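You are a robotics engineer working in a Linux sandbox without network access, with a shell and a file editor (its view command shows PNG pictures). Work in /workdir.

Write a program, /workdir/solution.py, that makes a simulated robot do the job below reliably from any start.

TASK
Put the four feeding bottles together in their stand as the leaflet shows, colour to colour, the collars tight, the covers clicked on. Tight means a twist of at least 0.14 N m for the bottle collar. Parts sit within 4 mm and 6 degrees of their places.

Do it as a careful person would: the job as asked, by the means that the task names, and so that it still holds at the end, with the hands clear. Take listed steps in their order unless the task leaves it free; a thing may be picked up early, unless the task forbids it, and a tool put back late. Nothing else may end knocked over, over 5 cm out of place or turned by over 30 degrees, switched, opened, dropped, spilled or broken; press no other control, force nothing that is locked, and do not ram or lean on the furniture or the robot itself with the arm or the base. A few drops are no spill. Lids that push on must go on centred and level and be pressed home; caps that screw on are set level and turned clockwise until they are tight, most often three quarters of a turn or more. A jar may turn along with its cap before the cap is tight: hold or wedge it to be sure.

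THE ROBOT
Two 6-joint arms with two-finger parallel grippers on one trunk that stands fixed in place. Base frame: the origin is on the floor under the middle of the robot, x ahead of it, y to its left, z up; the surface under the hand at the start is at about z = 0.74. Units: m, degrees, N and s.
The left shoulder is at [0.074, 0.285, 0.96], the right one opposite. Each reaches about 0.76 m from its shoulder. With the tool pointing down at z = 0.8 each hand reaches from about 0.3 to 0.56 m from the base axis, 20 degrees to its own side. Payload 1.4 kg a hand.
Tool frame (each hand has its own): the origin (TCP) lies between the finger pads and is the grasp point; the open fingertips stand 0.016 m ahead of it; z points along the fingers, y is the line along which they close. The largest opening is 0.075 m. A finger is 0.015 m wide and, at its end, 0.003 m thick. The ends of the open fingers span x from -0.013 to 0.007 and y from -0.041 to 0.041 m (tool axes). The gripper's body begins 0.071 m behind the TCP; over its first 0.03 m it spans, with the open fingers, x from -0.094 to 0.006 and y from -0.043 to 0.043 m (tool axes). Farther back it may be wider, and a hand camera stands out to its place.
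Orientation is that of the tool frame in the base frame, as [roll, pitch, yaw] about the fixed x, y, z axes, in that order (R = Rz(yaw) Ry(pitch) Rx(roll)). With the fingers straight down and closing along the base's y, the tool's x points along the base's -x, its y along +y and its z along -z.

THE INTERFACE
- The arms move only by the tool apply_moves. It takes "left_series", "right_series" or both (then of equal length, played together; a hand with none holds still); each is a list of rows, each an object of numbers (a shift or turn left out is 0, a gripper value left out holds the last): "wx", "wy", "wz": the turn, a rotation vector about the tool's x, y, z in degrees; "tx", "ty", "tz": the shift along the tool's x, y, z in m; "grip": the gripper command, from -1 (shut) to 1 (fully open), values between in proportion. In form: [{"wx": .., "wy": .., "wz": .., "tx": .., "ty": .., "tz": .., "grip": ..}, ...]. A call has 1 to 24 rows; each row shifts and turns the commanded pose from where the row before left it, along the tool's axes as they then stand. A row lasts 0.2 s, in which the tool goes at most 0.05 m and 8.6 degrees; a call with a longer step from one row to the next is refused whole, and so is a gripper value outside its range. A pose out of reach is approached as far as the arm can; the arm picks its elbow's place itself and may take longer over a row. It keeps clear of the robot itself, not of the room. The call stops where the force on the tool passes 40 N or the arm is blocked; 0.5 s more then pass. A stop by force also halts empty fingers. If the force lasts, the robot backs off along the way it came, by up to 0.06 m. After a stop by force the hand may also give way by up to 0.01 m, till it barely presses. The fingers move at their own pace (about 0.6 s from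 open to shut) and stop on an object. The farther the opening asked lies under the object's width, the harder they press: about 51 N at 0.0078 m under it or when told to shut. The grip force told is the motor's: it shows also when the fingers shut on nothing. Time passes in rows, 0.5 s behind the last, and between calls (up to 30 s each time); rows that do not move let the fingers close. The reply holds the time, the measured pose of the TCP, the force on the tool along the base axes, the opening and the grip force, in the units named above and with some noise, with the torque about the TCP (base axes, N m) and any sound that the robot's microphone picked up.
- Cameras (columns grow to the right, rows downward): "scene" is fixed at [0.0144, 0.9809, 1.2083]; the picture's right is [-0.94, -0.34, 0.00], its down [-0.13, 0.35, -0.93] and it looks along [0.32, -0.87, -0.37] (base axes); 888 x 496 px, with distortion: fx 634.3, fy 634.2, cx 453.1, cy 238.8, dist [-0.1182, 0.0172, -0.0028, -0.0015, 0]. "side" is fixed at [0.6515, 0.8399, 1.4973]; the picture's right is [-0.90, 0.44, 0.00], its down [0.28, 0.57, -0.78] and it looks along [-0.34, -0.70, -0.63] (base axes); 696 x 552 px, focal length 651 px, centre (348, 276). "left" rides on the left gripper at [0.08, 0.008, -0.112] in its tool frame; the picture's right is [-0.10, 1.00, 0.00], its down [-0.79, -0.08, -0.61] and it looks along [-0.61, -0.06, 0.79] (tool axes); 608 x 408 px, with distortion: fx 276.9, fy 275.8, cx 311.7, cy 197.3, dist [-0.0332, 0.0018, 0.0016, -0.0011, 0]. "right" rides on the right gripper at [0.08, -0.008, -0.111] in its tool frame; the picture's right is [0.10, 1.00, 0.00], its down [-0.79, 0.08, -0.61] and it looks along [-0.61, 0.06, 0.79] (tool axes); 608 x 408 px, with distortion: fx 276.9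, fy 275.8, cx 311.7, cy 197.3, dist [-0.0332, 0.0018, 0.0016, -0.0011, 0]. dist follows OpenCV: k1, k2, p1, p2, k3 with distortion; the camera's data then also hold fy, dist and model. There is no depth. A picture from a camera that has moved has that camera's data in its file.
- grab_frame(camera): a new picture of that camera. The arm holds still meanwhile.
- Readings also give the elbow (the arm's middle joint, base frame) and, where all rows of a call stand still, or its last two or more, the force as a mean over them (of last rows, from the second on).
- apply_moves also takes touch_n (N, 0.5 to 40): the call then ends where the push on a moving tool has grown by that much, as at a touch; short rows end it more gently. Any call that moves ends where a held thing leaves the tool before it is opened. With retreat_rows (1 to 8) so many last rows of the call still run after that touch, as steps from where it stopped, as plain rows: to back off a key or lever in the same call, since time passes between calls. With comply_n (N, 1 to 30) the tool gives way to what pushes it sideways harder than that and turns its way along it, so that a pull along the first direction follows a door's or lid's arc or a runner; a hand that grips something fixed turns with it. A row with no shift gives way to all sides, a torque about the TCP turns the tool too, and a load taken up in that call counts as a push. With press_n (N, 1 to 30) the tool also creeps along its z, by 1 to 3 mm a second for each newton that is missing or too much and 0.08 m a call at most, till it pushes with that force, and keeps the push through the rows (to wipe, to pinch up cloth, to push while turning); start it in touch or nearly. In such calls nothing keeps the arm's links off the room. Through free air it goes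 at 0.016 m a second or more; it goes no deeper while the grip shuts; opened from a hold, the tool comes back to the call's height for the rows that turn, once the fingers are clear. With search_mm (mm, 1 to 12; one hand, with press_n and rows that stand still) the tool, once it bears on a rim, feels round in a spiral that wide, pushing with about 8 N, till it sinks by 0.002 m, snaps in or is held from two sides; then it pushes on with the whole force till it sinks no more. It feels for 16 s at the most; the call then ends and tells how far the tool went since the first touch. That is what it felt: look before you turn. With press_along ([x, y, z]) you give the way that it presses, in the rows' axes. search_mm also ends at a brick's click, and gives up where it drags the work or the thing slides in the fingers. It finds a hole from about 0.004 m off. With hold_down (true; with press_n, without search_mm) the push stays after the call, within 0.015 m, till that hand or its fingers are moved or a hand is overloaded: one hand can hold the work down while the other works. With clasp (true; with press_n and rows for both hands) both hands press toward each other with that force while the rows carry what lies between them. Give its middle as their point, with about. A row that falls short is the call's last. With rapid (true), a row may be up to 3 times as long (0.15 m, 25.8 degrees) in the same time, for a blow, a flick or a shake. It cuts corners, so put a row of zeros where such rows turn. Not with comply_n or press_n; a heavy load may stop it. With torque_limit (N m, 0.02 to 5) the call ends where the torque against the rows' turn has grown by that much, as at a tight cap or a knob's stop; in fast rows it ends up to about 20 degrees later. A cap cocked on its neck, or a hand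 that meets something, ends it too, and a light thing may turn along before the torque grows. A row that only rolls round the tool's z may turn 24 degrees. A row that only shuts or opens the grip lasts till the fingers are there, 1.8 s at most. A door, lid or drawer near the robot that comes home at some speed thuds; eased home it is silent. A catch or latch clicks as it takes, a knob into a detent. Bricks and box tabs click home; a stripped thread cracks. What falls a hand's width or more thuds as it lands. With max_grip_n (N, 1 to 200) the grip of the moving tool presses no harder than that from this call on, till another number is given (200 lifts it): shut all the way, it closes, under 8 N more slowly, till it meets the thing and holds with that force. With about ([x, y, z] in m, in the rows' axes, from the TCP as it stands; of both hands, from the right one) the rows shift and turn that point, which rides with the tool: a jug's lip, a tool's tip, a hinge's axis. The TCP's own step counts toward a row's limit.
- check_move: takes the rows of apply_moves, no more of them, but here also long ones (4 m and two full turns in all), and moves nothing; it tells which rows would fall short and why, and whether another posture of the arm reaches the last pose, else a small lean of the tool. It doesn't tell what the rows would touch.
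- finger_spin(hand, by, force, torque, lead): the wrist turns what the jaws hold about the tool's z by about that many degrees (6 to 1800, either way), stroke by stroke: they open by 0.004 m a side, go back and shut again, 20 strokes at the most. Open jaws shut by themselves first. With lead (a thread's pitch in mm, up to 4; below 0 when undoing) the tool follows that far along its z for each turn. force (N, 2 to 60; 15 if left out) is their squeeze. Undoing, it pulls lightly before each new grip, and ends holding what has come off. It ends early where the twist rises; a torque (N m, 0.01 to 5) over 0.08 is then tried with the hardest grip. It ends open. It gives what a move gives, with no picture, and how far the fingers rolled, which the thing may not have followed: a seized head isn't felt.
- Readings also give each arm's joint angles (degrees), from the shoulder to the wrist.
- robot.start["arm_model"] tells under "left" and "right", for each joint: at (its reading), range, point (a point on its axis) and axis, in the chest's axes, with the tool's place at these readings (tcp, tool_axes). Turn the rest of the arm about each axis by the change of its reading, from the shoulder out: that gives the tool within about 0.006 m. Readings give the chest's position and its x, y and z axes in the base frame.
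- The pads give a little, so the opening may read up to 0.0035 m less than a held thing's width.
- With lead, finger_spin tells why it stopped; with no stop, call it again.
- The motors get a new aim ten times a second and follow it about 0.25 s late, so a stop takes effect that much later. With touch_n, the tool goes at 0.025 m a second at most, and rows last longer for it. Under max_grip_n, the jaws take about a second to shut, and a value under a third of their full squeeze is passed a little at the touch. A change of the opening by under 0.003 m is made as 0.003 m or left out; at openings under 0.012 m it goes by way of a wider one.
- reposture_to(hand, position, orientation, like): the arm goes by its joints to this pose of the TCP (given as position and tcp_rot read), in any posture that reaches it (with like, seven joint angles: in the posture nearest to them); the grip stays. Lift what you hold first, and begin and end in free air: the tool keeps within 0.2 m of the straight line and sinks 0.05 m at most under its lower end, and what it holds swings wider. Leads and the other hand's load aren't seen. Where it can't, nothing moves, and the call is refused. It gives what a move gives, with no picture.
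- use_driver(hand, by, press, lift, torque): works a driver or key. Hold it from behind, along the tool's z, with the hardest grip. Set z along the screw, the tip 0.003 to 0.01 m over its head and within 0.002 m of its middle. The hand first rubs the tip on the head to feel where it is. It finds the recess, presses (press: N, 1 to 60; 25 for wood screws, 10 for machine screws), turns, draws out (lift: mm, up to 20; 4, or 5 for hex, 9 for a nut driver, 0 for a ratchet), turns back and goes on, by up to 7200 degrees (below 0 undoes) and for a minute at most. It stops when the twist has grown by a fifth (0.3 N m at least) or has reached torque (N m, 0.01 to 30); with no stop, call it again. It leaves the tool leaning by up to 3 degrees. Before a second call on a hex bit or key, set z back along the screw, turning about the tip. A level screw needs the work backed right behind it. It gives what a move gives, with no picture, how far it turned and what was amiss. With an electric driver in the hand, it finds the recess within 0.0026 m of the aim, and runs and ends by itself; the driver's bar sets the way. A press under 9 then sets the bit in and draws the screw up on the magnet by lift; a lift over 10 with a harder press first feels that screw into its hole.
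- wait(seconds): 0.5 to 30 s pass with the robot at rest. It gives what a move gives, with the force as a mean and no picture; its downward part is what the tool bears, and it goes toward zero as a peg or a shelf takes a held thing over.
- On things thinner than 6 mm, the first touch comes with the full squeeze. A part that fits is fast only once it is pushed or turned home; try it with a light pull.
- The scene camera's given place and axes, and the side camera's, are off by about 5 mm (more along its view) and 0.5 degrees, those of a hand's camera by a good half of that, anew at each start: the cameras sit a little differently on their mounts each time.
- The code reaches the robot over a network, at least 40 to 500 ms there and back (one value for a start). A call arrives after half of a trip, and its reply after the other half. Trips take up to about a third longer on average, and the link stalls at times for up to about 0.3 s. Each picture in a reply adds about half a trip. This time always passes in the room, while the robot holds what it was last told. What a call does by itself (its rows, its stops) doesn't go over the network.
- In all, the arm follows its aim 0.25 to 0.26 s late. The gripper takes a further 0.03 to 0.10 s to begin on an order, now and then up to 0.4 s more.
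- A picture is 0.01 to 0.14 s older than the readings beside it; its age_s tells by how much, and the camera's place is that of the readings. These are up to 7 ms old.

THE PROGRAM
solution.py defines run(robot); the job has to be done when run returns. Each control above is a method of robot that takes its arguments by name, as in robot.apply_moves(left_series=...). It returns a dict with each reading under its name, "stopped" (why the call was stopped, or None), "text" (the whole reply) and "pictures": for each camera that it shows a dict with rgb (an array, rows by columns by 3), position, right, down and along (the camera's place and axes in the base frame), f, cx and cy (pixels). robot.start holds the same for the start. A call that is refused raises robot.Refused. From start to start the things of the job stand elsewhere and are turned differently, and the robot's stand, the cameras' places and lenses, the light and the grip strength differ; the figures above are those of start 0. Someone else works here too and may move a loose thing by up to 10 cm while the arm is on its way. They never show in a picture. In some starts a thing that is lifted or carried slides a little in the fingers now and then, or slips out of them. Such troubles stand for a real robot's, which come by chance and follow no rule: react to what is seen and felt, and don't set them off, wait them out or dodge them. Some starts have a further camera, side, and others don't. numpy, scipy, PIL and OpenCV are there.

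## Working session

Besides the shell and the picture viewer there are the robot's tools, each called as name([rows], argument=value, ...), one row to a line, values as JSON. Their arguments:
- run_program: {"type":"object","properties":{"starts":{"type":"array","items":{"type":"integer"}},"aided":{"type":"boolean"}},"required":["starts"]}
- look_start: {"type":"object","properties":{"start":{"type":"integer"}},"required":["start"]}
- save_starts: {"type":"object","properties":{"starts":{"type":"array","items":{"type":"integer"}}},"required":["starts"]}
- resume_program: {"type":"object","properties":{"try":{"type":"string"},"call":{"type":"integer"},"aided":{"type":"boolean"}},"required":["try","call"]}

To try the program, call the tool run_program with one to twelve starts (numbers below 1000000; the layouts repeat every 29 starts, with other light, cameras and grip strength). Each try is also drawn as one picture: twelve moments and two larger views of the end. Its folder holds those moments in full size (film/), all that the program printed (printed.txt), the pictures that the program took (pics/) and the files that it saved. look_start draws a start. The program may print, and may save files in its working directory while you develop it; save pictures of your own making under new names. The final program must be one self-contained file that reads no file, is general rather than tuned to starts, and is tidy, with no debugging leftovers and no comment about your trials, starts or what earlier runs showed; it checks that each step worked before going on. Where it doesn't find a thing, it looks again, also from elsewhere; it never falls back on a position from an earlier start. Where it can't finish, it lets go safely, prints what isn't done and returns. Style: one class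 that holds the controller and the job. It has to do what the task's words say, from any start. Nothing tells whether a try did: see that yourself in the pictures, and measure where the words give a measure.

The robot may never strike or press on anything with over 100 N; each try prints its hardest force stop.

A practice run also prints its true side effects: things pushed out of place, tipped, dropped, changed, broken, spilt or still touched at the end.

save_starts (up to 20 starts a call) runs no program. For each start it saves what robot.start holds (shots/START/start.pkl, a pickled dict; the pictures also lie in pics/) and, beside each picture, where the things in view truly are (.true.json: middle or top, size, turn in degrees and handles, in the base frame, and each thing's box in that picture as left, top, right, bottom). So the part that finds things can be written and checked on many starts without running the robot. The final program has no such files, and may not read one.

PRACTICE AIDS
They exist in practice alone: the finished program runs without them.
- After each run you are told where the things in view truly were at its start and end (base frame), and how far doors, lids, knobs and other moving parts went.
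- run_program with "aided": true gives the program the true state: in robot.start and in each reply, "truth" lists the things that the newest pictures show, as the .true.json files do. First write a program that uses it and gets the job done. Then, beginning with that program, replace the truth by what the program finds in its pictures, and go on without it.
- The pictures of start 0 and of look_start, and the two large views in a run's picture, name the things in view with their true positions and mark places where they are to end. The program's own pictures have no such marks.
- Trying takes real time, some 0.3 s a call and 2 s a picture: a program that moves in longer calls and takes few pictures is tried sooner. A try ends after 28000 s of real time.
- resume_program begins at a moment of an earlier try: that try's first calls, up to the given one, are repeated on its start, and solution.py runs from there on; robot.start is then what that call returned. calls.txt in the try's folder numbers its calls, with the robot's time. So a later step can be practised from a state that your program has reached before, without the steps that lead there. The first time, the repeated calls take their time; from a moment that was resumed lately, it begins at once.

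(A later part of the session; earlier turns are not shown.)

```bash
cd /workdir; cat src/e_move.py src/f_survey.py src/g_plan.py
```

```text
    # ------------------------------------------------------------ keeping clear

    def balls(self, hand, q, gap, load=None):
        """Balls (x, y, z, radius) that fill the arm, the hand and a held part, for each set of joint angles."""
        points, tool = true_arm(hand, self.arms[hand].state, q)
        local = [HAND]
        for z, near, far, thick in FINGER:
            radius = thick / 2
            for x in np.linspace(near + radius, far - radius, 3 if z > -0.05 else 4):
                local.append([[x, side * (gap / 2 + radius), z, radius] for side in (1, -1)])
        if load:
            for radius, low, high in HULLS[load.kind]:
                heights = np.linspace(low, high, 2 + int((high - low) / max(radius, 0.012)))
                heights = np.clip(heights, min(low + radius * 0.6, high), max(high - radius * 0.6, low))
                local.append([[*(load.foot + height * load.axis), radius * 1.1] for height in heights])
        local = np.concatenate(local)
        shares = np.array([[0, 1, 0, 0], [0, 0.67, 0.33, 0], [0, 0.33, 0.67, 0], [0, 0, 1, 0], [0, 0, 0.4, 0.6]])
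        centres = np.concatenate([carry(tool, local[:, :3]), shares @ points], -2)
        return centres, np.r_[local[:, 3], np.full(len(shares), 0.045)]

    def clearance(self, hand, q, gap, load=None, skip=()):
        """The least distance of the arm from everything else, for each set of joint angles."""
        centres, radii = self.balls(hand, q, gap, load)
        low, high = centres.min((0, 1)) - 0.12, centres.max((0, 1)) + 0.12
        room = centres[..., 2] - TABLE + 0.003  # the table's height is known better than the rest
        things = [(part.kind, part.foot, part.axis) for part in self.parts
                  if part.known and not part.hand and not any(part is other for other in skip)]
        for kind, foot, axis in things + self.posts:
            if (low - 0.06 < foot).all() and (foot < high + 0.06).all():
                near = norm(centres - foot) < 0.2
                offsets = centres[near] - foot
                along = offsets @ axis
                out = norm(offsets - along[:, None] * axis)
                for radius, start, end in HULLS[kind]:
                    beyond = np.stack([out - radius, np.maximum(start - along, along - end)], -1)
                    room[near] = np.minimum(room[near], outside_by(beyond))
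        for pose, half in self.boxes.values():
            room = np.minimum(room, outside_by(np.abs((centres - pose[:3, 3]) @ pose[:3, :3]) - half))
        other = next(name for name in SIDE if name != hand)
        others, sizes = self.balls(other, self.joints(other), self.gap(other))
        for centre, size in zip(others, sizes):
            if size > 0.01 and (low < centre).all() and (centre < high).all():
                room = np.minimum(room, norm(centres - centre) - size - 0.01)
        return (room - radii).min(-1)

    def costs(self, hand, poses, ways, gap, skip=()):
        """How awkward each pose is, with the straight way out of it; infinite where it can't be used."""
        cost = np.full(poses.shape[:-2], np.inf)
        rough = inverse(shifted(poses, -arm_base(hand)))
        usable = ((rough > JOINT_LOW - 5 * DEG) & (rough < JOINT_HIGH + 5 * DEG)).all(-1) & (poses[..., 2, 2] < 0.2)
        ways = np.broadcast_to(ways, cost.shape + (3,))[usable]
        path = shifted(poses[usable][:, None], np.array([[0], [0.2], [0.55], [1]]) * ways[:, None])
        if len(path):
            q = self.solve(hand, path)
            margin = np.minimum(q - JOINT_LOW, JOINT_HIGH - q).min(1)
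            each = 2 * np.exp(-margin / (6 * DEG)).sum(1) + 0.3 * np.abs(q[:, 0, 4])
            each[margin.min(1) < 1.5 * DEG] = np.inf
            for k, weight in enumerate((1.0, 0.7, 0.7, 0.7)):
                left = np.isfinite(each)
                if left.any():
                    room = self.clearance(hand, q[left, k], gap, skip=skip)
                    each[left] += np.where(room > 0.002, weight * (3 * np.exp(-room / 0.004)
                                                                   + 0.5 * np.exp(-room / 0.015)), np.inf)
            cost[usable] = each
        return cost

    def route(self, hand, goal):
        """Joint angles to pass on a free way to the goal."""
        start, load, gap = self.joints(hand), self.arms[hand].held, self.gap(hand)
        ends = self.clearance(hand, np.array([start, goal]), gap, load)

        def free(path):
            q = np.concatenate([np.linspace(a, b, 2 + int(np.abs(b - a).max() / (2.5 * DEG)))
                                for a, b in zip(path, path[1:])])
            tcp = forward(q)[1][:, :3, 3]
            wanted = np.minimum(ends[0] + 0.3 * norm(tcp - tcp[0]), ends[1] + 0.3 * norm(tcp - tcp[-1]))
            return (self.clearance(hand, q, gap, load) > np.minimum(wanted - 0.003, 0.03)).all()

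        def raised(q, rise):
            pose = forward(q)[1]
            pose = shifted(pose, rise * (UP - 0.4 * heading(q[0])))
            return np.clip(inverse(pose), JOINT_LOW, JOINT_HIGH)

        paths = [[start, raised(start, up), raised(goal, down), goal]
                 for up in (0, 0.05, 0.1, 0.16, 0.22) for down in (0, 0.05, 0.1, 0.16, 0.22)]
        for _ in range(150):
            path = paths[self.random.integers(25)]
            via = raised((start + goal) / 2 + self.random.normal(0, 15 * DEG, 6), self.random.uniform(0, 0.25))
            paths.append(path[:2] + [via] + path[2:])
        for path in sorted(paths, key=lambda path: norm(np.diff(path, axis=0)).sum()):
            if free(path):
                return path
        raise Unfinished(f"the {hand} arm has no free way")

    # ------------------------------------------------------------ moving

    def call(self, name, **arguments):
        self.reply = getattr(self.robot, name)(**arguments)
        return self.reply["stopped"]

    def play(self, hand, poses, **options):
        """Moves through poses given as readings. Returns why the robot stopped early, if it did."""
        arm = self.arms[hand]
        poses = np.concatenate([[arm.aim], poses])
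        steps = np.linalg.inv(poses[:-1]) @ poses[1:]
        rows = [dict(zip(("tx", "ty", "tz", "wx", "wy", "wz"), row.tolist()))
                for row in np.c_[steps[:, :3, 3], rotation_vector(steps[:, :3, :3]) / DEG]]
        if norm(steps[-1, :3, 3]) > 0.012:
            rows.append({"tx": 0.0})  # time for the arm to catch up
        for first in range(0, len(rows), 24):
            if self.call("apply_moves", **{hand + "_series": rows[first:first + 24]}, **options):
                break
        # Friction scatters the arm round its aim, so a small miss counts only in part.
        reached = read_pose(self.reply, hand)
        small = norm((reached - poses[-1])[:3, 3]) < 0.005 and not self.reply["stopped"]
        arm.aim = between(poses[-1], reached, 0.5 if small else 1.0)
        return self.reply["stopped"]

    def glide(self, hand, pose, step=0.025, **options):
        """Moves straight to a true pose."""
        start, goal = self.arms[hand].aim, forward(self.solve(hand, pose))[1]
        swing = norm(rotation_vector(goal[:3, :3] @ start[:3, :3].T))
        count = int(max(norm((goal - start)[:3, 3]) / step, swing / (6 * DEG))) + 1
        return self.play(hand, between(start, goal, np.arange(1, count + 1)[:, None] / count), **options)

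    def miss(self, hand, pose, point=PINCH):
        """How far a point of the tool is from where that pose has it, and by what angle the tool is off."""
        tool = self.tool(hand)
        return (pose - tool)[:3] @ np.r_[point, 1], norm(rotation_vector(pose[:3, :3] @ tool[:3, :3].T))

    def settle(self, hand, pose, within=0.001, point=PINCH):
        """Repeats a straight move till the soft joints have got there."""
        for _ in range(7):
            shift, angle = self.miss(hand, pose, point)
            if norm(shift) < within and angle < 0.5 * DEG + 5 * within:
                break
            if self.glide(hand, pose):
                raise Unfinished(f"the {hand} arm met something: {self.reply['stopped']}")

    def travel(self, hand, q):
        """Goes to these joint angles by a free way."""
        path = self.route(hand, q)
        path[0] = inverse(self.arms[hand].aim)
        poses = []
        for start, goal in zip(path, path[1:]):
            fine = forward(np.linspace(start, goal, 200))[1]
            steps = np.linalg.inv(fine[:-1]) @ fine[1:]
            rows = np.cumsum(np.maximum(norm(steps[:, :3, 3]) / 0.042,
                                        norm(rotation_vector(steps[:, :3, :3])) / (7.5 * DEG)))
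            if rows[-1] > 0.01:
                count = int(rows[-1]) + 1
                poses.extend(fine[1:][np.searchsorted(rows, np.arange(1, count + 1) / count * rows[-1] - 1e-9)])
        if poses and self.play(hand, poses):
            raise Unfinished(f"the {hand} arm met something: {self.reply['stopped']}")

    def set_gap(self, hand, gap, force=200):
        grip = float(np.clip(2 * gap / FULL_GAP - 1, -1, 1))
        self.call("apply_moves", **{hand + "_series": [{"grip": grip}]}, max_grip_n=force)

    def park(self, hand):
        q = inverse(tool_pose([0.16, 0.22 * SIDE[hand], 0.06], 55 * SIDE[hand], 10))
        if norm(q - self.joints(hand)) > 10 * DEG:
            self.travel(hand, q)

    def make_room(self, hand):
        """Parks the other arm."""
        self.park(next(name for name in SIDE if name != hand))

    # ------------------------------------------------------------ searching

    def viewpoint(self, hand, target, azimuth, tilt, distance):
        """The tool pose from which the hand's camera has the target just above the fingers."""
        pose = tool_pose(target, azimuth, tilt)
        eye = self.arms[hand].mount[:3, 3] + distance * np.array([-np.sin(18 * DEG), 0, np.cos(18 * DEG)])
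        return shifted(pose, -pose[..., :3, :3] @ eye)

    def survey(self):
        """Looks over the whole table with each hand in turn."""
        views = []
        for hand, side in SIDE.items():
            self.make_room(hand)
            for x, y, azimuth, tilt, distance in SURVEY:
                pose = self.viewpoint(hand, [x, side * y, TABLE], side * azimuth, tilt, distance)
                self.travel(hand, inverse(shifted(pose, -arm_base(hand))))
                views.append(self.look(hand))
                self.discover(views[-1])
        return views

    # ------------------------------------------------------------ planning

    def grasps(self, hand, part, foot, axis, way=None, leans=slice(None)):
        """For each angle between tool and part, the best tool pose that holds it there, and its cost.

        The hand comes along the given way, or else along its fingers.
        """
        how = HANDLING[part.kind]
        rot = axes_round(axis) @ turn(2, SPINS) @ turn(1, np.pi - LEANS)[:, None]
        poses = make_pose(foot + how.height * axis - rot @ PINCH, rot)
        ways = -STANDOFF * rot[leans, :, :, 2] if way is None else way
        cost = np.full(rot.shape[:2], np.inf)
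        cost[leans] = self.costs(hand, poses[leans], ways, how.opening, () if foot is part.foot else [part])
        return poses[np.arange(len(LEANS)), cost.argmin(1)], cost.min(1)

    def free_spots(self, part, near):
        """Places on the table, with the part's usual resting axis, the roomiest and nearest first."""
        spots = np.array([[x, y, TABLE + 0.01] for x in np.arange(0.27, 0.66, 0.03)
                          for y in np.arange(-0.54, 0.55, 0.03)])
        room = np.full(len(spots), 0.12)
        for other in self.parts:
            if other.known and other is not part:
                for share in (0, 1):
                    end = other.foot + share * PROFILES[other.kind][-1, 1] * other.axis
                    size = {"ring": 0.075, "bottle": 0.05}.get(other.kind, 0.025)
                    room = np.minimum(room, norm((spots - end)[:, :2]) - size)
        for pose, half in self.boxes.values():
            room = np.minimum(room, outside_by(np.abs((spots - pose[:3, 3]) @ pose[:3, :3]) - half))
        tilt = RESTING_TILTS[part.kind][0] * DEG
        merit = room - 0.25 * norm((spots - near)[:, :2])
        merit[room < (0.06 if tilt else 0.04)] = -np.inf
        while np.isfinite(merit.max()):
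            spot = spots[merit.argmax()] * [1, 1, 0]
            merit[norm((spots - spot)[:, :2]) < 0.05] = -np.inf
            for azimuth in np.arange(-120, 121, 40) * DEG if tilt else [0.0]:
                axis = np.sin(tilt) * heading(azimuth) + np.cos(tilt) * UP
                yield spot + (TABLE + resting_height(part.kind, axis)) * UP - 0.05 * axis * [1, 1, 0], axis

    def plan(self, part, seat):
        """How to bring a part to its seat: cost, hand, pose to pick it in, and a spot to set it down on the way."""
        how = HANDLING[part.kind]
        awkward = ((LEANS / DEG - how.lean) / 50) ** 2
        awkward = np.minimum(awkward, 0.5 + awkward[::-1])
        picks = {hand: self.grasps(hand, part, part.foot, part.axis) for hand in SIDE}
        fits = {hand: self.grasps(hand, part, seat, UP, how.drop * UP)[1] + awkward for hand in SIDE}
        best = Record(cost=np.inf)
        for hand, (poses, cost) in picks.items():
            total = cost + fits[hand]
            if total.min() < best.cost:
                best = Record(cost=total.min(), hand=hand, pose=poses[total.argmin()], spot=None)
        least = sum(min(cost.min() for cost in costs) for costs in ([pick[1] for pick in picks.values()],
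                                                                    fits.values()))
        taker = min(SIDE, key=lambda hand: fits[hand].min())
        giver = min(SIDE, key=lambda hand: picks[hand][1].min())
        near = np.array([0.38, 0.12 * (SIDE[taker] + SIDE[giver]), TABLE])
        for tried, spot in enumerate(self.free_spots(part, near)):
            if best.cost <= least + DETOUR + 3 * RESTING_COST + tried / 20 or not np.isfinite(least):
                break
            onward = min((self.grasps(hand, part, *spot, leans=np.isfinite(cost))[1] + cost).min()
                         for hand, cost in fits.items())
            for hand, (poses, cost) in picks.items():
                if DETOUR + onward + cost.min() < best.cost:
                    total = DETOUR + onward + cost + self.grasps(hand, part, *spot, leans=np.isfinite(cost))[1]
                    if total.min() < best.cost:
                        best = Record(cost=total.min(), hand=hand, pose=poses[total.argmin()], spot=spot)
        return best
```

```bash
cd /workdir; cat lib/exp.py lib/dev.py lib/devtools.py solution.py; cat tools/build.sh tools/lg.sh tools/ed.py
```

```text
from dev import *
def placing(J,h,part,foot,axis,way):
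    T=fitting(J,part,J.tool(h),foot,axis);R=rotation(SPINS[:,None]*axis);P=make_pose(foot-R@foot,R)@T
    c=J.costs(h,P,-STANDOFF*P[:,:3,2] if way is None else way,HANDLING[part.kind].opening,[part]);J.log('placing',c.min());return P[c.argmin()]
def fetch(J,part,goal):
    while 1:
        p=J.plan(part,goal());J.log('PLAN',part.kind,p.cost,p.hand,p.spot,p.pose[:3,2]);h=p.hand;pick(J,h,part,p.pose)
        if p.spot is None: return h,placing(J,h,part,goal(),UP,HANDLING[part.kind].drop*UP)
        T=placing(J,h,part,*p.spot,None);J.travel(h,J.solve(h,shifted(T,.03*UP)));J.look(h);T=fitting(J,part,T,*p.spot)
        J.glide(h,shifted(T,.008*UP));J.glide(h,shifted(T,-.001*UP),.004,touch_n=6);release(J,h,part)
def aligned(pose,foot0,axis0,foot,axis):
    R=swing_onto(axis0,axis);return make_pose(foot-R@foot0,R)@pose
def pick(J,h,part,pose):
    how=HANDLING[part.kind];f0,a0=J.where(part);J.make_room(h)
    J.travel(h,J.solve(h,shifted(pose,-STANDOFF*pose[:3,2])));J.set_gap(h,how.opening)
    J.doubt([part],[.003,.003,0],0);J.look(h)
    T=aligned(pose,f0,a0,*J.where(part));J.settle(h,shifted(T,-.025*T[:3,2]),.003);J.look(h)
    T=aligned(pose,f0,a0,*J.where(part));J.glide(h,shifted(T,-.004*T[:3,2]),.008);J.log('miss',J.miss(h,T)[0]*1e3);J.settle(h,T,.0015);J.log('miss',J.miss(h,T)[0]*1e3)
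    J.set_gap(h,0,how.force);t=np.linalg.inv(J.tool(h));foot=t[:3,:3]@part.foot+t[:3,3];axis=t[:3,:3]@part.axis
    J.log('grasped',foot*1e3,axis*100);foot[1]=axis[1]=0;part.hand=h;J.arms[h].held=part;J.set_part(part,foot,axis,[.002,.001,.002],np.array([[.01],[.03],[.01]]))
    J.glide(h,shifted(J.tool(h),.03*UP));J.look(h);J.log('held',part.foot*1e3,part.axis*100)
def fitting(J,part,pose,foot,axis=UP): return aligned(pose,*J.where(part,pose),foot,axis)
def hover(J,h,part,pose,goal,stack,heights):
    T=fitting(J,part,pose,goal()+heights[0]*UP);J.travel(h,J.solve(h,T))
    for z in heights:
        J.settle(h,fitting(J,part,pose,goal()+z*UP),.003,part.foot)
        J.doubt([part],[.001,.0003,.001],np.array([[.003],[.015],[.003]]));J.doubt(stack,[.0005,.0005,0],0);J.look(h);J.log('held',part.foot*1e3,part.axis*100,'goal',goal()*1e3,'at',J.where(part)[0]*1e3)
    T=fitting(J,part,pose,goal()+z*UP);J.settle(h,T,.001,part.foot);J.log('miss',J.miss(h,T,part.foot)[0]*1e3)
def release(J,h,part,foot=None):
    f,a=J.where(part);how=HANDLING[part.kind];J.set_gap(h,how.opening);part.hand=None;J.arms[h].held=None
    J.set_part(part,f if foot is None else foot,a if foot is None else UP,[.003,.003,.004],.06);J.log('released at',f*1e3,a*100)
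    T=J.tool(h);J.glide(h,shifted(T,-.05*T[:3,2]));J.look(h);show(J,part)
def show(J,*parts):
    for p in parts: J.log('SHOW',p.kind,p.foot*1e3,p.axis*100,'match',round(p.match,2),'sd',np.sqrt(np.diag(J.cov)[p.index])*1e3)
def truth(J,*names):
    for t in J.robot.truth or []:
        if KN.get(t['name']) in names: J.log('TRUTH',*[v for k,v in t.items() if k not in('box',)]) if t['centre'][2]>.805 or 'stand' in t['name'] else 0
from devtools import *
import time,traceback,re
class Wrap:
    def __init__(s,robot,n=0): s.r=robot;s.start=robot.start;s.n=n;s.f=open('log.txt','a');s.truth=None;s.t=0
    def log(s,*a): print(*a,file=s.f,flush=True)
    def __getattr__(s,name):
        if name=='Refused': return s.r.Refused
        def f(**k):
            r=getattr(s.r,name)(**k);s.n+=1
            if r.get('truth'): s.truth=r['truth']
            if 'time_s' in r:
                s.t=r['time_s'];hs=[h for h in SIDE if h+'_series' in k or k.get('hand')==h] or list(SIDE)
                o=' '.join('%s=%s'%(a,len(b) if a.endswith('series') else np.round(b,4) if not isinstance(b,str) else b) for a,b in k.items())
                s.log('  #%d %.1f %s'%(s.n,s.t,o if name=='apply_moves' else name+' '+o),*['%s %s F%s T%s g%.1f/%.0f'%(r[h+'_position'],r[h+'_tcp_rot'],r[h+'_force'],r[h+'_torque'],r[h+'_finger_gap']*1e3,r[h+'_gripper_force']) for h in hs],
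                   *[l for l in r['text'].split('\n') if not re.match('time_s|left_|right_|chest|truth|.*joints allow',l)],*([a+'='+str(b) for a,b in r.items() if not re.match('time_s|left_|right_|chest|truth|text|pictures|stopped|.*joints allow',a)]))
            return r
        return f
class Dev(BottleJob):
    keep=True
    def __init__(s,robot):
        super().__init__(Wrap(robot));s.npic=0;s.log=s.robot.log;os.makedirs('d',exist_ok=True);s.tag=''
    def open_view(s,hand,pic):
        if s.keep: pickle.dump(dict(cam=hand,tag=s.tag,pic=pic,r={k:v for k,v in s.reply.items() if k not in('pictures','text','truth')},job=s.pack() if s.keep>1 else None),open('d/%03d.pkl'%s.npic,'wb'))
        return super().open_view(hand,pic)
    def look(s,hand):
        v=super().look(hand);cv2.imwrite('d/%03d.jpg'%s.npic,overlay(s,v,2)[:620],[1,85])
        s.log('  look %d #%d %s'%(s.npic,s.robot.n,hand),' '.join('%s%s%d'%(p.kind[:3],p.paint[0],p.match*100) for p in s.parts if p.known and p.shown>=8));s.npic+=1;return v
    def film(s,tag,cams=('side',)):
        for c in cams:
            if c in s.robot.start['pictures'] or 1:
                try: r=s.robot.grab_frame(camera=c)
                except Exception: continue
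                cv2.imwrite('d/%s_%s.jpg'%(tag,c),np.asarray(r['pictures'][c]['rgb'])[...,::-1])
    def pack(s):
        ix=lambda p:None if p is None else [q is p for q in s.parts].index(True)
        enc=lambda v:('part',ix(v)) if any(v is q for q in s.parts) else v
        return dict(state=s.state.copy(),cov=s.cov.astype(np.float32),parts=[{k:enc(v) for k,v in vars(p).items() if k not in('foot','axis')} for p in s.parts],
            arms={h:{k:enc(v) for k,v in vars(a).items() if k!='state'} for h,a in s.arms.items()},posts=s.posts,boxes=s.boxes,n=s.robot.n,npic=s.npic,
            extra={k:getattr(s,k) for k in getattr(s,'EXTRA',()) if hasattr(s,k)})
    def unpack(s,d):
        dec=lambda v:s.parts[v[1]] if isinstance(v,tuple) and v and isinstance(v[0],str) and v[0]=='part' else v
        s.state[:]=d['state'];s.cov=d['cov'].astype(float);s.posts=d['posts'];s.boxes=d['boxes'];s.robot.n=d['n'];s.npic=d['npic']
        for p,v in zip(s.parts,d['parts']): vars(p).update({k:dec(x) for k,x in v.items()})
        for h,v in d['arms'].items(): vars(s.arms[h]).update({k:dec(x) for k,x in v.items()})
        vars(s).update(d['extra'])
    def save(s,name):
        d=s.pack();d['cov']=s.cov.copy();pickle.dump(d,open('ck_%s.pkl'%name,'wb'));s.log('CHECKPOINT',name,s.robot.n)
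    def get(s,kind,paint=None,near=None):
        c=[p for p in s.parts if p.kind==kind and p.known and paint in(None,p.paint)]
        return c[0] if near is None else min(c,key=lambda p:norm((p.foot+p.axis*PROFILES[kind][-1,1]/2)[:2]-near))
def startno(): return int(re.search(r'start(\d+)',os.getcwd()).group(1))
def resumed(robot,path):
    import copy
    st=pickle.load(open('/workdir/shots/0/start.pkl','rb'));real=robot.start
    class R:
        start=st;Refused=robot.Refused
        def __getattr__(s,n): return getattr(robot,n)
    J=Dev(R());J.unpack(pickle.load(open(path,'rb')));J.reply=real
    if 'time_s' not in real: J.call('wait',seconds=0.5)
    if not all('aim' in a for a in pickle.load(open(path,'rb'))['arms'].values()):
        for h in SIDE: J.arms[h].aim=read_pose(J.reply,h)
    return J
import os
os.environ.setdefault('OPENBLAS_NUM_THREADS','1')
from job import *
import pickle,json,glob
cv2.setNumThreads(1)
np.set_printoptions(suppress=True,linewidth=200,precision=2)
KN={'feeding bottle':'bottle','vent tube':'vent','latex teat':'teat','bottle collar':'collar','teat cover':'cover','bottle stand':'stand'}
def things(s):
    T={}
    for f in sorted(glob.glob(f'/workdir/shots/{s%29}/pics/*.true.json')):
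        for t in json.load(open(f))['things']: T[(t['name'],tuple(t['centre']))]=t
    return list(T.values())
def overlay(J,view,k=1.5):
    im=cv2.resize(np.clip(view.rgb,0,255).astype(np.uint8)[...,::-1],None,fx=k,fy=k,interpolation=cv2.INTER_CUBIC)
    cs,_=cv2.findContours(view.covered.astype(np.uint8),cv2.RETR_EXTERNAL,cv2.CHAIN_APPROX_SIMPLE)
    cv2.polylines(im,[(c*k).astype(np.int32) for c in cs],True,(120,120,0),1)
    for p in J.parts:
        if p.known and not p.lost and p.hand in(None,view.hand):
            l,sh=J.visible_outline(view,p)
            col=(0,255,0) if p.match>.6 else (0,0,255)
            for u in l.pixels: cv2.circle(im,tuple(np.round((u+.5)*k-.5).astype(int)),1 if k>1.6 else 0,col,-1)
            if len(l.pixels)>4: cv2.putText(im,'%s%d'%(p.kind[:3],p.match*100),tuple((l.pixels.mean(0)*k).astype(int)-[18,0]),0,.4,(255,255,255),1)
    return im
def compare(J,T):
    """estimated centres against the truth, after a rigid fit in the plane"""
    A=[];B=[];names=[];miss=[]
    for t in T:
        k=KN.get(t['name'])
        c=[p for p in J.parts if p.kind==k and p.known]
        if not c: continue
        m=[p.foot+p.axis*PROFILES[k][-1,1]/2 for p in c];i=np.argmin(norm(np.array(m)-t['centre']))
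        if norm(m[i]-t['centre'])>.035: miss.append(k);continue
        A.append(m[i]);B.append(t['centre']);names.append(k)
    A=np.array(A);B=np.array(B);a=(A-A.mean(0))[:,:2]@[1,1j];b=(B-B.mean(0))[:,:2]@[1,1j];r=(b*a.conj()).sum();r/=abs(r)
    e=np.abs(a*r-b)*1e3
    return 'shift %s turn %.2f err %s'%((B.mean(0)-A.mean(0))*1e3,np.angle(r)/DEG,' '.join('%s%.1f'%(n[0],v) for n,v in zip(names,e)))+' miss %s'%miss
def armtext(J,h):
    s=J.arms[h].state;sd=np.sqrt(np.diag(J.cov))[J.arms[h].index]
    return '%s base %s %s off %s give %s mount %s %s sd mount %s off %s'%(h,s[0:3]*1e3,s[3:6]/DEG,s[OFFSET]/DEG,s[GIVE],s[MOUNT_SHIFT]*1e3,s[MOUNT_TURN]/DEG,sd[MOUNT_SHIFT]*1e3,sd[OFFSET]/DEG)
import sys;sys.path.insert(0,'/workdir/lib')
from exp import *
def run(robot):
    J=resumed(robot,'/workdir/runs/007_start0/ck_bottle.pkl')
    ring=J.get('ring','green');b=J.get('bottle','green');goal=lambda:b.foot+.0345*b.axis
    v=J.get('vent',near=np.array([.355,.147]));h,B=fetch(J,v,goal);J.film('a');hover(J,h,v,B,goal,[b],[.105,.04]);J.film('b')
    J.glide(h,fitting(J,v,B,goal()-.002*UP),.005,touch_n=5);J.log('at',J.where(v)[0]*1e3,goal()*1e3);J.look(h);J.film('c');J.save('vent_in')
    release(J,h,v,goal());truth(J,'bottle','vent');J.call('wait',seconds=.5);J.save('vent')
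    t=J.get('teat',near=np.array([.266,-.04]));goal=lambda:b.foot+.127*b.axis
    h,B=fetch(J,t,goal);hover(J,h,t,B,goal,[b,v],[.035,.015])
    J.glide(h,fitting(J,t,B,goal()-.004*UP),.003,touch_n=4);J.log('at',J.where(t)[0]*1e3,goal()*1e3);J.look(h);J.film('d');J.save('teat_in')
    release(J,h,t,goal());show(J,b,v);truth(J,'bottle','vent','teat');J.call('wait',seconds=.5);J.save('teat')
#!/bin/bash
cat /workdir/src/[a-z]_*.py > /workdir/lib/job.py
#!/bin/bash
# short log: lg.sh run [from] [to]
sed -E 's/(left|right)_series/\1/g; s/, /,/g; s/ +/ /g; s/max_grip_n/G/' /workdir/runs/$1/log.txt | sed -n "${2:-1},${3:-\$}p" | cut -c1-${W:-230}
def sub(f,a,b,n=1):
    f='/workdir/'+f; s=open(f).read(); assert a in s,(f,a); open(f,'w').write(s.replace(a,b) if n==0 else s.replace(a,b,n))
```

resume_program(try="007_start0", call=95, aided=true)

```text
start 0: the program ran to its end; ended at 207 s after 72 calls; force stops 0; side effects: none; picture: runs/010_start0/film.png
truly, at the start (base frame, m): bottle stand middle [0.485, 0.007, 0.758], turned 92.0 degrees; feeding bottle middle [0.377, 0.393, 0.802], turned 113.0 degrees; vent tube middle [0.35, 0.144, 0.751], turned 105.0 degrees; latex teat middle [0.261, -0.043, 0.76], turned -26.0 degrees; feeding bottle middle [0.267, 0.358, 0.802], turned 8.0 degrees; vent tube middle [0.261, 0.285, 0.755], turned -76.0 degrees; latex teat middle [0.266, -0.214, 0.76], turned -95.0 degrees; feeding bottle middle [0.33, 0.531, 0.802], turned 142.0 degrees; vent tube middle [0.315, 0.022, 0.751], turned -99.0 degrees; latex teat middle [0.255, -0.343, 0.76], turned -34.0 degrees; feeding bottle middle [0.578, 0.316, 0.802], turned 16.0 degrees; vent tube middle [0.218, 0.085, 0.751], turned -172.0 degrees; latex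 teat middle [0.429, -0.444, 0.76], turned -121.0 degrees; bottle collar middle [0.461, -0.371, 0.75], turned 150.0 degrees; teat cover middle [0.522, -0.462, 0.765], turned -146.0 degrees; bottle collar middle [0.592, -0.362, 0.75], turned -1.0 degrees
truly, at the end (base frame, m): bottle stand middle [0.485, 0.007, 0.758], turned 92.0 degrees; feeding bottle middle [0.377, 0.393, 0.802], turned 113.0 degrees; vent tube middle [0.531, 0.347, 0.751], turned 15.0 degrees; latex teat middle [0.473, 0.143, 0.893], turned 25.0 degrees; feeding bottle middle [0.267, 0.358, 0.802], turned 8.0 degrees; vent tube middle [0.261, 0.285, 0.755], turned -76.0 degrees; latex teat middle [0.266, -0.214, 0.76], turned -95.0 degrees; feeding bottle middle [0.33, 0.531, 0.802], turned 142.0 degrees; vent tube middle [0.315, 0.022, 0.751], turned -99.0 degrees; latex teat middle [0.255, -0.343, 0.76], turned -34.0 degrees; feeding bottle middle [0.476, 0.142, 0.81], turned -36.0 degrees; vent tube middle [0.218, 0.085, 0.751], turned -172.0 degrees; latex teat middle [0.429, -0.444, 0.76], turned -121.0 degrees; bottle collar middle [0.461, -0.371, 0.75], turned 150.0 degrees; teat cover middle [0.522, -0.462, 0.765], turned -146.0 degrees; bottle collar middle [0.592, -0.362, 0.75], turned -1.0 degrees
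```

```bash
cd /workdir; W=260 tools/lg.sh 010_start0; ls runs/010_start0/d
```

```text
PLAN vent 7.074767502896397 left (array([0.53,0.38,0.74]),array([ 0.17,-0.98, 0.14])) [ 0.48 -0.05 -0.87]
 #96 126.1 left=12 [0.3568,0.1614,0.8196] [-167.9,24.6,-161.7] F[3.6,-1.8,-1.5] T[0.02,-0.01,0.03] g67.6/0
 #97 127.1 left=1 G=200 [0.3559,0.1613,0.8195] [-168.2,24.7,-161.5] F[0.5,-0.1,-0.2] T[-0.01,0.01,-0.05] g46.8/0
 look 31 #98 left rinp100 rinb93 riny97 ring100 botp100 botg82 venp51 venp97
 #99 128.9 left=3 [0.3742,0.1582,0.7835] [-168.1,24.9,-161.3] F[0.2,0.0,0.7] T[0.01,-0.02,0.01] g46.8/0
 look 32 #100 left rinp100 rinb76 riny100 ring95 botg100 venp85
 #101 130.5 left=3 [0.3844,0.1559,0.7638] [-168.2,24.8,-161.4] F[-3.4,1.9,2.4] T[0.08,0.06,-0.03] g46.8/0
miss [ 2.92 1.19 -3.1 ]
 #102 131.4 left=1 [0.3869,0.1566,0.7611] [-168.2,24.8,-161.3] F[-3.6,0.9,2.3] T[0.05,0.02,0.02] g46.8/0
miss [ 0.41 0.45 -0.4 ]
 #103 133.0 left=1 G=20 [0.3889,0.1552,0.7619] [-168.0,25.0,-161.8] F[2.4,-0.4,0.3] T[-0.01,0.09,0.03] g32.2/18
grasped [ 87.85 1.75 -22. ] [-93.81 0.64 34.63]
 #104 134.2 left=3 [0.3886,0.1553,0.7898] [-168.0,24.9,-161.8] F[1.1,0.2,0.5] T[-0.05,-0.01,0.0] g32.2/18
 look 33 #105 left rinb86 riny98 ring92 botg100 venp83
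held [ 86.44 0.08 -21.16] [-93.5 0.37 35.46]
placing 0.7291627813964837
 #106 139.9 left=20 [0.5413,0.2858,0.7999] [176.0,30.4,99.5] F[1.0,0.1,0.1] T[-0.03,0.0,0.05] g32.2/18
 look 34 #107 left ring88 venp39 venp84 venp0 teay68
 #108 141.4 left=2 [0.5416,0.2866,0.777] [176.3,30.4,99.9] F[2.8,-0.1,-1.3] T[-0.02,0.04,0.06] g32.2/18
 #109 142.7 left=3 touch_n=6 [0.5401,0.2863,0.7694] [176.9,30.3,100.2] F[0.7,0.2,-0.6] T[-0.01,-0.02,-0.03] g32.2/18 stopped in row 3 (left hand): the force on the tool changed by as much as was asked; the commanded pose now lies on the row's line,as far along
 #110 143.8 left=1 G=200 [0.5397,0.2868,0.7689] [176.9,30.5,100.1] F[0.1,0.4,-0.2] T[0.0,-0.02,0.0] g47.3/0
released at [530.94 378.15 748.07] [ 17.25 -97.55 13.63]
 #111 145.1 left=3 [0.5306,0.3109,0.811] [177.0,30.6,100.3] F[-0.2,-0.6,0.2] T[0.04,0.02,0.02] g47.3/0
 look 35 #112 left rinp100 rinb80 riny93 venp33 venp55 venp13 teay73
SHOW vent [530.82 373.86 736.7 ] [ 16.95 -97.68 13.06] match 0.55 sd [ 2.1 2.17 2.28 5.58 3.62 26.81]
PLAN vent 4.897354210732887 left None [ 0.01 -0.04 -1. ]
 #113 147.4 left=5 [0.5431,0.2807,0.8251] [-178.6,3.9,101.4] F[-5.7,1.3,-0.5] T[-0.07,-0.02,-0.05] g47.3/0
 #114 148.3 left=1 G=200 [0.5432,0.2805,0.8253] [-178.6,3.9,101.3] F[-1.4,-0.5,-0.3] T[0.0,0.0,-0.02] g47.3/0
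 look 36 #115 left venp33 venp5 venp52
 #116 149.9 left=3 [0.5413,0.277,0.7801] [-177.8,3.4,101.2] F[-9.7,2.5,1.1] T[-0.06,-0.1,0.02] g47.3/0
 look 37 #117 left venp3 venp0
 #118 151.6 left=3 [0.5424,0.2766,0.7603] [-177.8,3.4,101.2] F[4.5,-0.7,-0.8] T[0.02,0.06,-0.05] g47.3/0
miss [-0.91 -0.79 -5.01]
 #119 152.5 left=1 [0.5426,0.2754,0.7559] [-177.8,3.4,101.2] F[0.8,0.4,1.8] T[-0.04,0.09,-0.02] g47.3/0
miss [-1.14 0.41 -0.6 ]
 #120 155.6 left=1 G=20 [0.5409,0.2751,0.7552] [-177.5,3.2,101.5] F[-1.1,0.6,0.6] T[0.0,0.03,0.02] g0.0/7
grasped [92.22 1.11 17. ] [-99.59 -0.45 -9.06]
 #121 156.8 left=3 [0.5385,0.275,0.778] [-177.0,3.0,101.5] F[1.0,-0.7,-0.4] T[0.03,0.0,0.0] g0.0/6
 look 38 #122 left ring100 venp1 venp0
held [92.22 0. 17. ] [-99.59 0. -9.06]
placing 2.3481144176218534
 #124 161.0 left=14 [0.4776,0.1477,0.9768] [-153.5,83.6,144.1] F[1.5,-0.6,-0.3] T[0.0,-0.04,0.0] g0.0/7
 #125 161.9 left=1 [0.4756,0.1478,0.976] [-152.8,83.5,144.9] F[0.7,0.2,0.3] T[0.01,0.02,0.01] g0.0/7
 look 39 #126 left venp5
held [92.22 0. 17. ] [-99.59 0. -9.06] goal [482.98 150.22 782.44] at [482.79 147.77 888.76]
 #127 163.7 left=4 [0.4762,0.1499,0.9151] [-153.8,83.9,143.9] F[-2.8,-1.5,1.6] T[-0.01,-0.02,0.04] g0.0/6
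 #128 164.5 left=1 [0.4743,0.1502,0.9083] [-151.8,83.8,145.8] F[0.1,-0.9,2.5] T[-0.01,0.07,0.06] g0.0/6
 look 40 #129 left botg15 venp12
held [92.22 0. 17. ] [-99.59 0. -9.06] goal [482.98 150.22 782.44] at [482.81 149.72 821.41]
 #130 165.8 left=1 [0.4732,0.1497,0.9058] [-148.5,82.7,149.1] F[0.5,-0.3,-2.0] T[-0.01,-0.01,-0.02] g0.0/6
 #131 166.7 left=1 [0.4734,0.1499,0.9079] [-148.6,83.3,148.9] F[-1.3,1.3,-0.8] T[0.0,-0.04,-0.01] g0.0/7
 #132 167.6 left=1 [0.4748,0.1507,0.9084] [-151.4,83.5,146.2] F[-0.5,-0.1,0.3] T[0.0,0.02,0.02] g0.0/6
 #133 168.5 left=1 [0.4748,0.1511,0.9083] [-151.1,83.4,146.5] F[0.4,-0.3,-0.3] T[0.02,0.03,0.01] g0.0/6
 #134 169.4 left=1 [0.4748,0.1508,0.9083] [-151.0,83.4,146.5] F[-0.3,0.0,-1.1] T[-0.01,-0.01,-0.02] g0.0/6
 #135 170.4 left=1 [0.4745,0.1508,0.9081] [-150.2,83.3,147.3] F[-0.2,-0.2,-1.3] T[-0.04,-0.03,0.02] g0.0/6
 #136 171.3 left=1 [0.4755,0.1511,0.9094] [-150.6,83.3,147.0] F[2.0,0.6,-2.2] T[-0.01,-0.04,0.03] g0.0/6
miss [-0.22 -0.72 0.09]
 #138 174.3 left=9 touch_n=5 [0.4754,0.1501,0.8727] [-154.3,84.0,143.2] F[0.0,0.2,-1.0] T[0.0,0.05,-0.03] g0.0/7 stopped in row 9 (left hand): the force on the tool changed by as much as was asked; the commanded pose now lies on the row's line,as far along as 
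at [484.98 149.79 785.88] [482.98 150.22 782.44]
 look 41 #139 left botg66 venp10 covy82 covg80
CHECKPOINT vent_in 140
 #141 176.3 left=1 G=200 [0.4768,0.1508,0.875] [-155.7,84.4,141.8] F[0.2,-1.1,1.1] T[0.04,-0.06,-0.01] g47.3/0
released at [485.01 149.16 784.68] [ -0.76 0.31 100. ]
 #142 177.8 left=4 [0.4522,0.1935,0.8781] [-150.9,83.8,146.6] F[1.2,-0.4,-0.5] T[-0.02,0.03,0.04] g47.3/0
 look 42 #143 left botg87 venp0 teay84 covy77 covg61
SHOW vent [483.1 150.78 782.59] [ 0. 0. 100.] match 0.0 sd [ 3. 3. 4. 60. 60. 0.]
TRUTH feeding bottle [0.476,0.142,0.81] [0.05,0.05,0.124] -36.0 0 [0.748,0.872]
 #144 179.4 wait seconds=0.5 [0.4522,0.1935,0.8781] [-150.9,83.8,146.7] F[1.1,-1.5,-0.9] T[-0.03,-0.01,0.04] g47.3/0 [0.2211,-0.5206,1.0155] [179.6,9.8,125.3] F[0.4,-0.3,0.5] T[0.02,-0.01,0.01] g74.9/0
CHECKPOINT vent 144
PLAN teat 2.8975132888773225 left None [ 0.13 -0.22 -0.97]
 #145 184.6 left=20 [0.2533,-0.0233,0.8258] [-177.2,14.0,121.7] F[-0.6,0.7,-0.5] T[-0.02,0.01,0.02] g47.3/0
 #146 185.5 left=1 G=200 [0.2533,-0.0233,0.8258] [-177.2,14.0,121.7] F[-0.7,0.9,-0.3] T[0.01,-0.03,0.01] g47.3/0
 look 43 #147 left rinp97 rinb94 riny100 venp96 teay86 colp100 coly100 colg100 covy90
 #148 187.2 left=3 [0.257,-0.0315,0.7872] [-177.2,13.6,121.6] F[0.5,0.5,1.1] T[-0.02,0.03,0.0] g47.3/0
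 look 44 #149 left rinp100 rinb95 venp98 teay80 coly100 colg100 covy90
 #150 188.9 left=3 [0.259,-0.0373,0.7669] [-177.2,13.5,121.6] F[-0.7,4.7,1.7] T[0.03,0.04,-0.01] g47.3/0
miss [ 0.95 -1.44 -4.94]
 #151 189.7 left=1 [0.26,-0.0384,0.7616] [-177.2,13.5,121.6] F[-1.0,0.0,0.9] T[0.02,0.01,0.01] g47.3/0
miss [-0.12 -0.39 0.38]
 #152 192.1 left=1 G=6 [0.2604,-0.0399,0.7617] [-177.4,13.9,121.6] F[-0.5,2.8,1.1] T[-0.03,0.02,-0.04] g22.1/10
grasped [ 6.32 0.07 20.02] [-26.29 0.21 -96.48]
 #153 193.4 left=3 [0.2612,-0.0394,0.7875] [-177.5,13.4,121.4] F[0.6,1.1,-0.6] T[0.01,-0.03,0.0] g22.1/5
 look 45 #154 left rinp100 rinb90 venp97 teay37 coly100 colg100 covy92
held [ 6.32 0. 20.02] [-26.29 0. -96.48]
placing 1.2838896742594597
 #155 197.2 left=13 [0.4784,0.1416,0.9346] [-178.1,14.1,171.2] F[0.3,-0.4,0.3] T[0.04,0.04,-0.01] g22.1/5
 #156 198.1 left=1 [0.4774,0.1426,0.9308] [-178.2,13.5,171.2] F[-4.2,2.0,-0.9] T[-0.02,-0.04,0.03] g22.1/5
 look 46 #157 left rinp92 rinb78 riny93 ring77 botg0 venp0 teay32 covg84
held [ 6.32 0. 20.02] [-26.29 0. -96.48] goal [483.32 150.92 875.07] at [480.91 149.09 911.31]
 #158 199.6 left=2 [0.48,0.144,0.9108] [-178.2,13.6,171.3] F[-1.5,-0.2,0.4] T[0.01,0.04,0.01] g22.1/4
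 look 47 #159 left rinp94 rinb79 riny93 ring68 botg0 venp0 teay38 covg75
held [ 6.32 0. 20.02] [-26.29 0. -96.48] goal [483.34 150.92 875.05] at [483.4 150.67 891.32]
 #160 200.9 left=1 [0.4803,0.1439,0.9099] [-178.2,13.7,171.3] F[-0.8,-0.4,0.1] T[0.0,0.05,0.05] g22.1/5
miss [-0.39 0.35 -0.38]
 #161 202.3 left=7 touch_n=4 [0.4803,0.1431,0.9051] [-178.2,13.6,171.3] F[-7.0,1.7,-0.8] T[-0.02,-0.05,-0.02] g22.1/4 stopped in row 4 (left hand): the force on the tool changed by as much as was asked; the commanded pose now lies on the row's line,as far alon
at [483.74 149.77 885.61] [483.34 150.92 875.05]
 look 48 #162 left rinp96 rinb84 riny93 ring61 botg1 venp0 teay45 covg79
CHECKPOINT teat_in 163
 #164 204.0 left=1 G=200 [0.4806,0.1441,0.9044] [-178.3,13.2,171.5] F[1.2,0.1,0.3] T[-0.01,-0.03,0.01] g46.0/0
released at [482.24 152.41 886.32] [ 1.17 -1.55 99.98]
 #165 205.3 left=3 [0.4686,0.1482,0.9511] [-178.4,12.5,171.7] F[0.2,-0.2,-0.6] T[-0.01,-0.02,0.0] g46.0/0
 look 49 #166 left rinp89 rinb78 riny96 ring71 botg0 teay25 covg86
SHOW teat [483.33 150.91 875.04] [ 0. 0. 100.] match 0.25 sd [ 3. 3. 4. 60. 60. 0.]
SHOW bottle [482.87 150.17 748.03] [ 0.36 0.59 100. ] match 0.0 sd [2.18 2.13 0.17 2.54 2.38 0. ]
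SHOW vent [483.1 150.78 782.59] [ 0. 0. 100.] match 0.0 sd [ 3.08 3.08 4. 60. 60. 0. ]
TRUTH latex teat [0.473,0.143,0.893] [0.034,0.033,0.04] 25.0 21 [0.866,0.92]
TRUTH feeding bottle [0.476,0.142,0.81] [0.05,0.05,0.124] -36.0 0 [0.748,0.872]
 #167 206.9 wait seconds=0.5 [0.4686,0.1482,0.9511] [-178.4,12.5,171.7] F[1.4,-0.2,-1.0] T[0.0,-0.01,0.01] g46.0/0 [0.2212,-0.5206,1.0153] [179.7,9.8,125.3] F[0.4,-0.9,-0.1] T[-0.02,0.01,0.04] g74.9/0
CHECKPOINT teat 167
031.jpg
031.pkl
032.jpg
032.pkl
033.jpg
033.pkl
034.jpg
034.pkl
035.jpg
035.pkl
036.jpg
036.pkl
037.jpg
037.pkl
038.jpg
038.pkl
039.jpg
039.pkl
040.jpg
040.pkl
041.jpg
041.pkl
042.jpg
042.pkl
043.jpg
043.pkl
044.jpg
044.pkl
045.jpg
045.pkl
046.jpg
046.pkl
047.jpg
047.pkl
048.jpg
048.pkl
049.jpg
049.pkl
a_side.jpg
b_side.jpg
c_side.jpg
d_side.jpg
```

```bash
cd /workdir; D=runs/010_start0/d; python3 tools/mont.py v/a.jpg 3 600 $D/032.jpg $D/033.jpg $D/034.jpg $D/035.jpg $D/036.jpg $D/037.jpg $D/045.jpg $D/047.jpg $D/049.jpg; cat tools/mont.py
```

```text
import sys,cv2,numpy as np
def mont(ims,cols,w=None):
    if w: ims=[cv2.resize(i,(w,int(i.shape[0]*w/i.shape[1])),interpolation=cv2.INTER_AREA if w<i.shape[1] else cv2.INTER_CUBIC) for i in ims]
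    W=max(i.shape[1] for i in ims);rows=[]
    for k in range(0,len(ims),cols):
        o=np.zeros((max(i.shape[0] for i in ims[k:k+cols]),cols*W,3),np.uint8)
        for j,i in enumerate(ims[k:k+cols]): o[:i.shape[0],j*W:j*W+i.shape[1]]=i
        rows.append(o)
    return np.vstack(rows)
if __name__=='__main__':
    # mont.py out cols width [crop=x0,y0,x1,y1] files
    out,cols,w=sys.argv[1],int(sys.argv[2]),int(sys.argv[3]);ims=[];c=None
    for f in sys.argv[4:]:
        if f.startswith('crop='): c=list(map(int,f[5:].split(','))) if f[5:] else None;continue
        i=cv2.imread(f)
        if c: i=i[c[1]:c[3],c[0]:c[2]]
        i=mont([i],1,w);t=f[-14:-4];cv2.putText(i,t,(4,14),0,0.45,(0,0,0),3);cv2.putText(i,t,(4,14),0,0.45,(0,255,255),1);ims.append(i)
    cv2.imwrite(out,mont(ims,cols))
```

View /workdir/v/a.jpg

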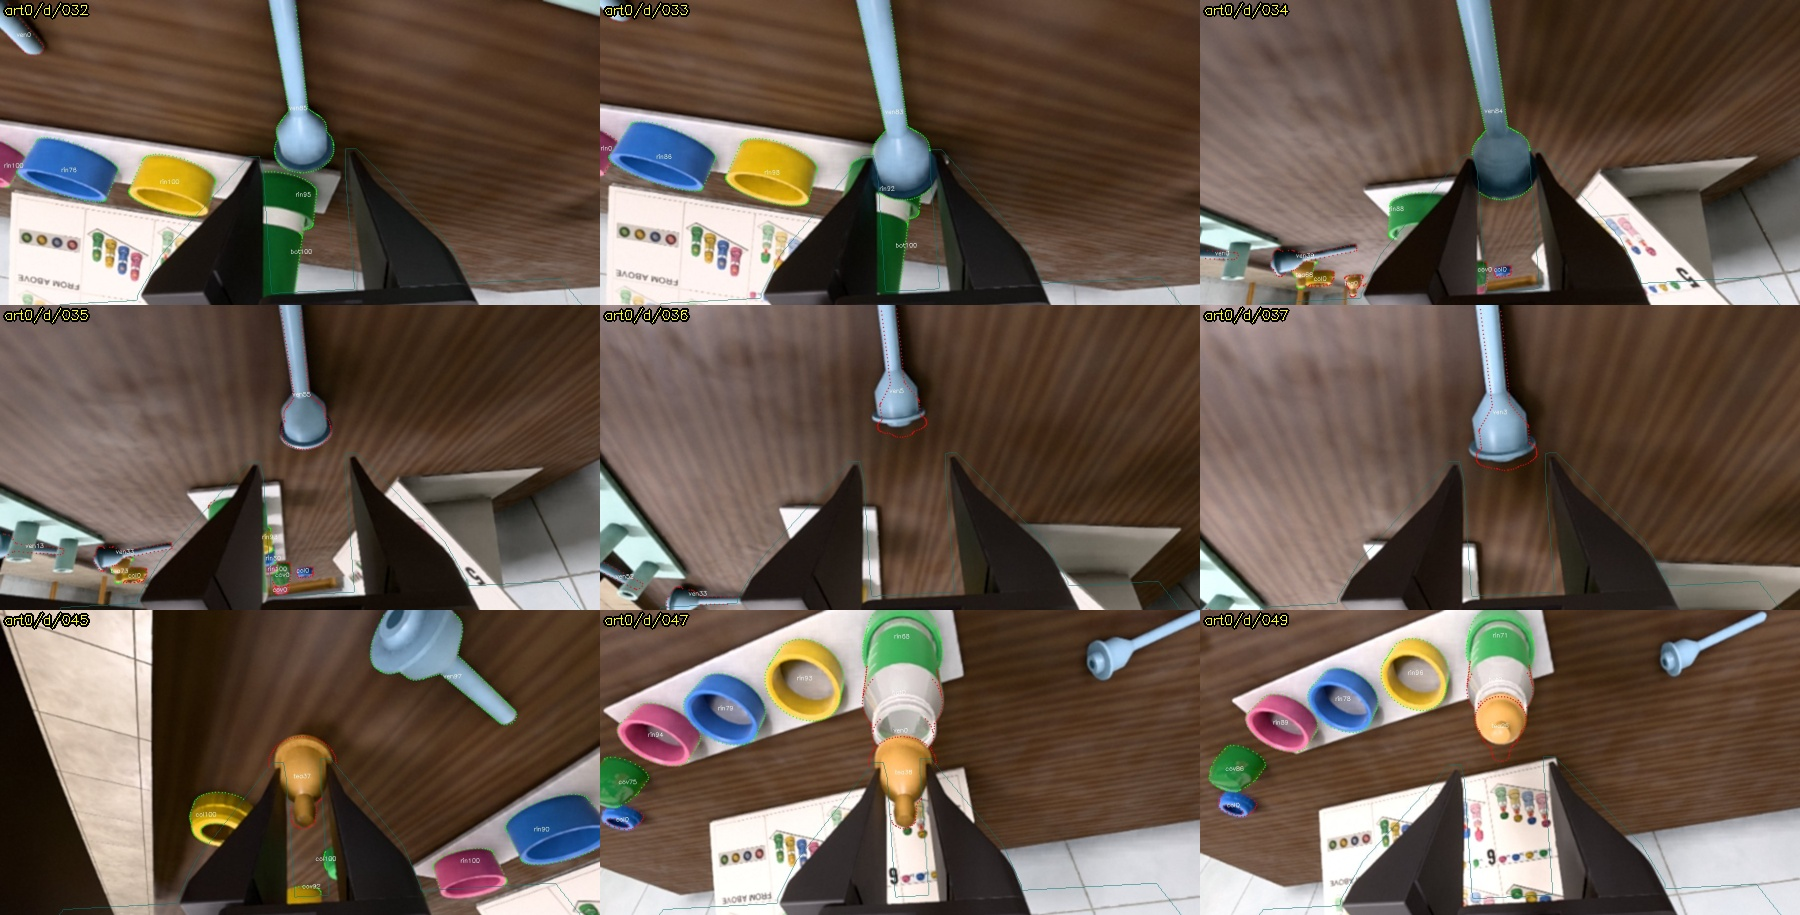

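```bash
cd /workdir; D=runs/010_start0/d; python3 tools/mont.py v/a.jpg 4 420 crop=450,0,790,480 $D/045.jpg $D/046.jpg $D/048.jpg $D/049.jpg
```

```text
(no output)
```

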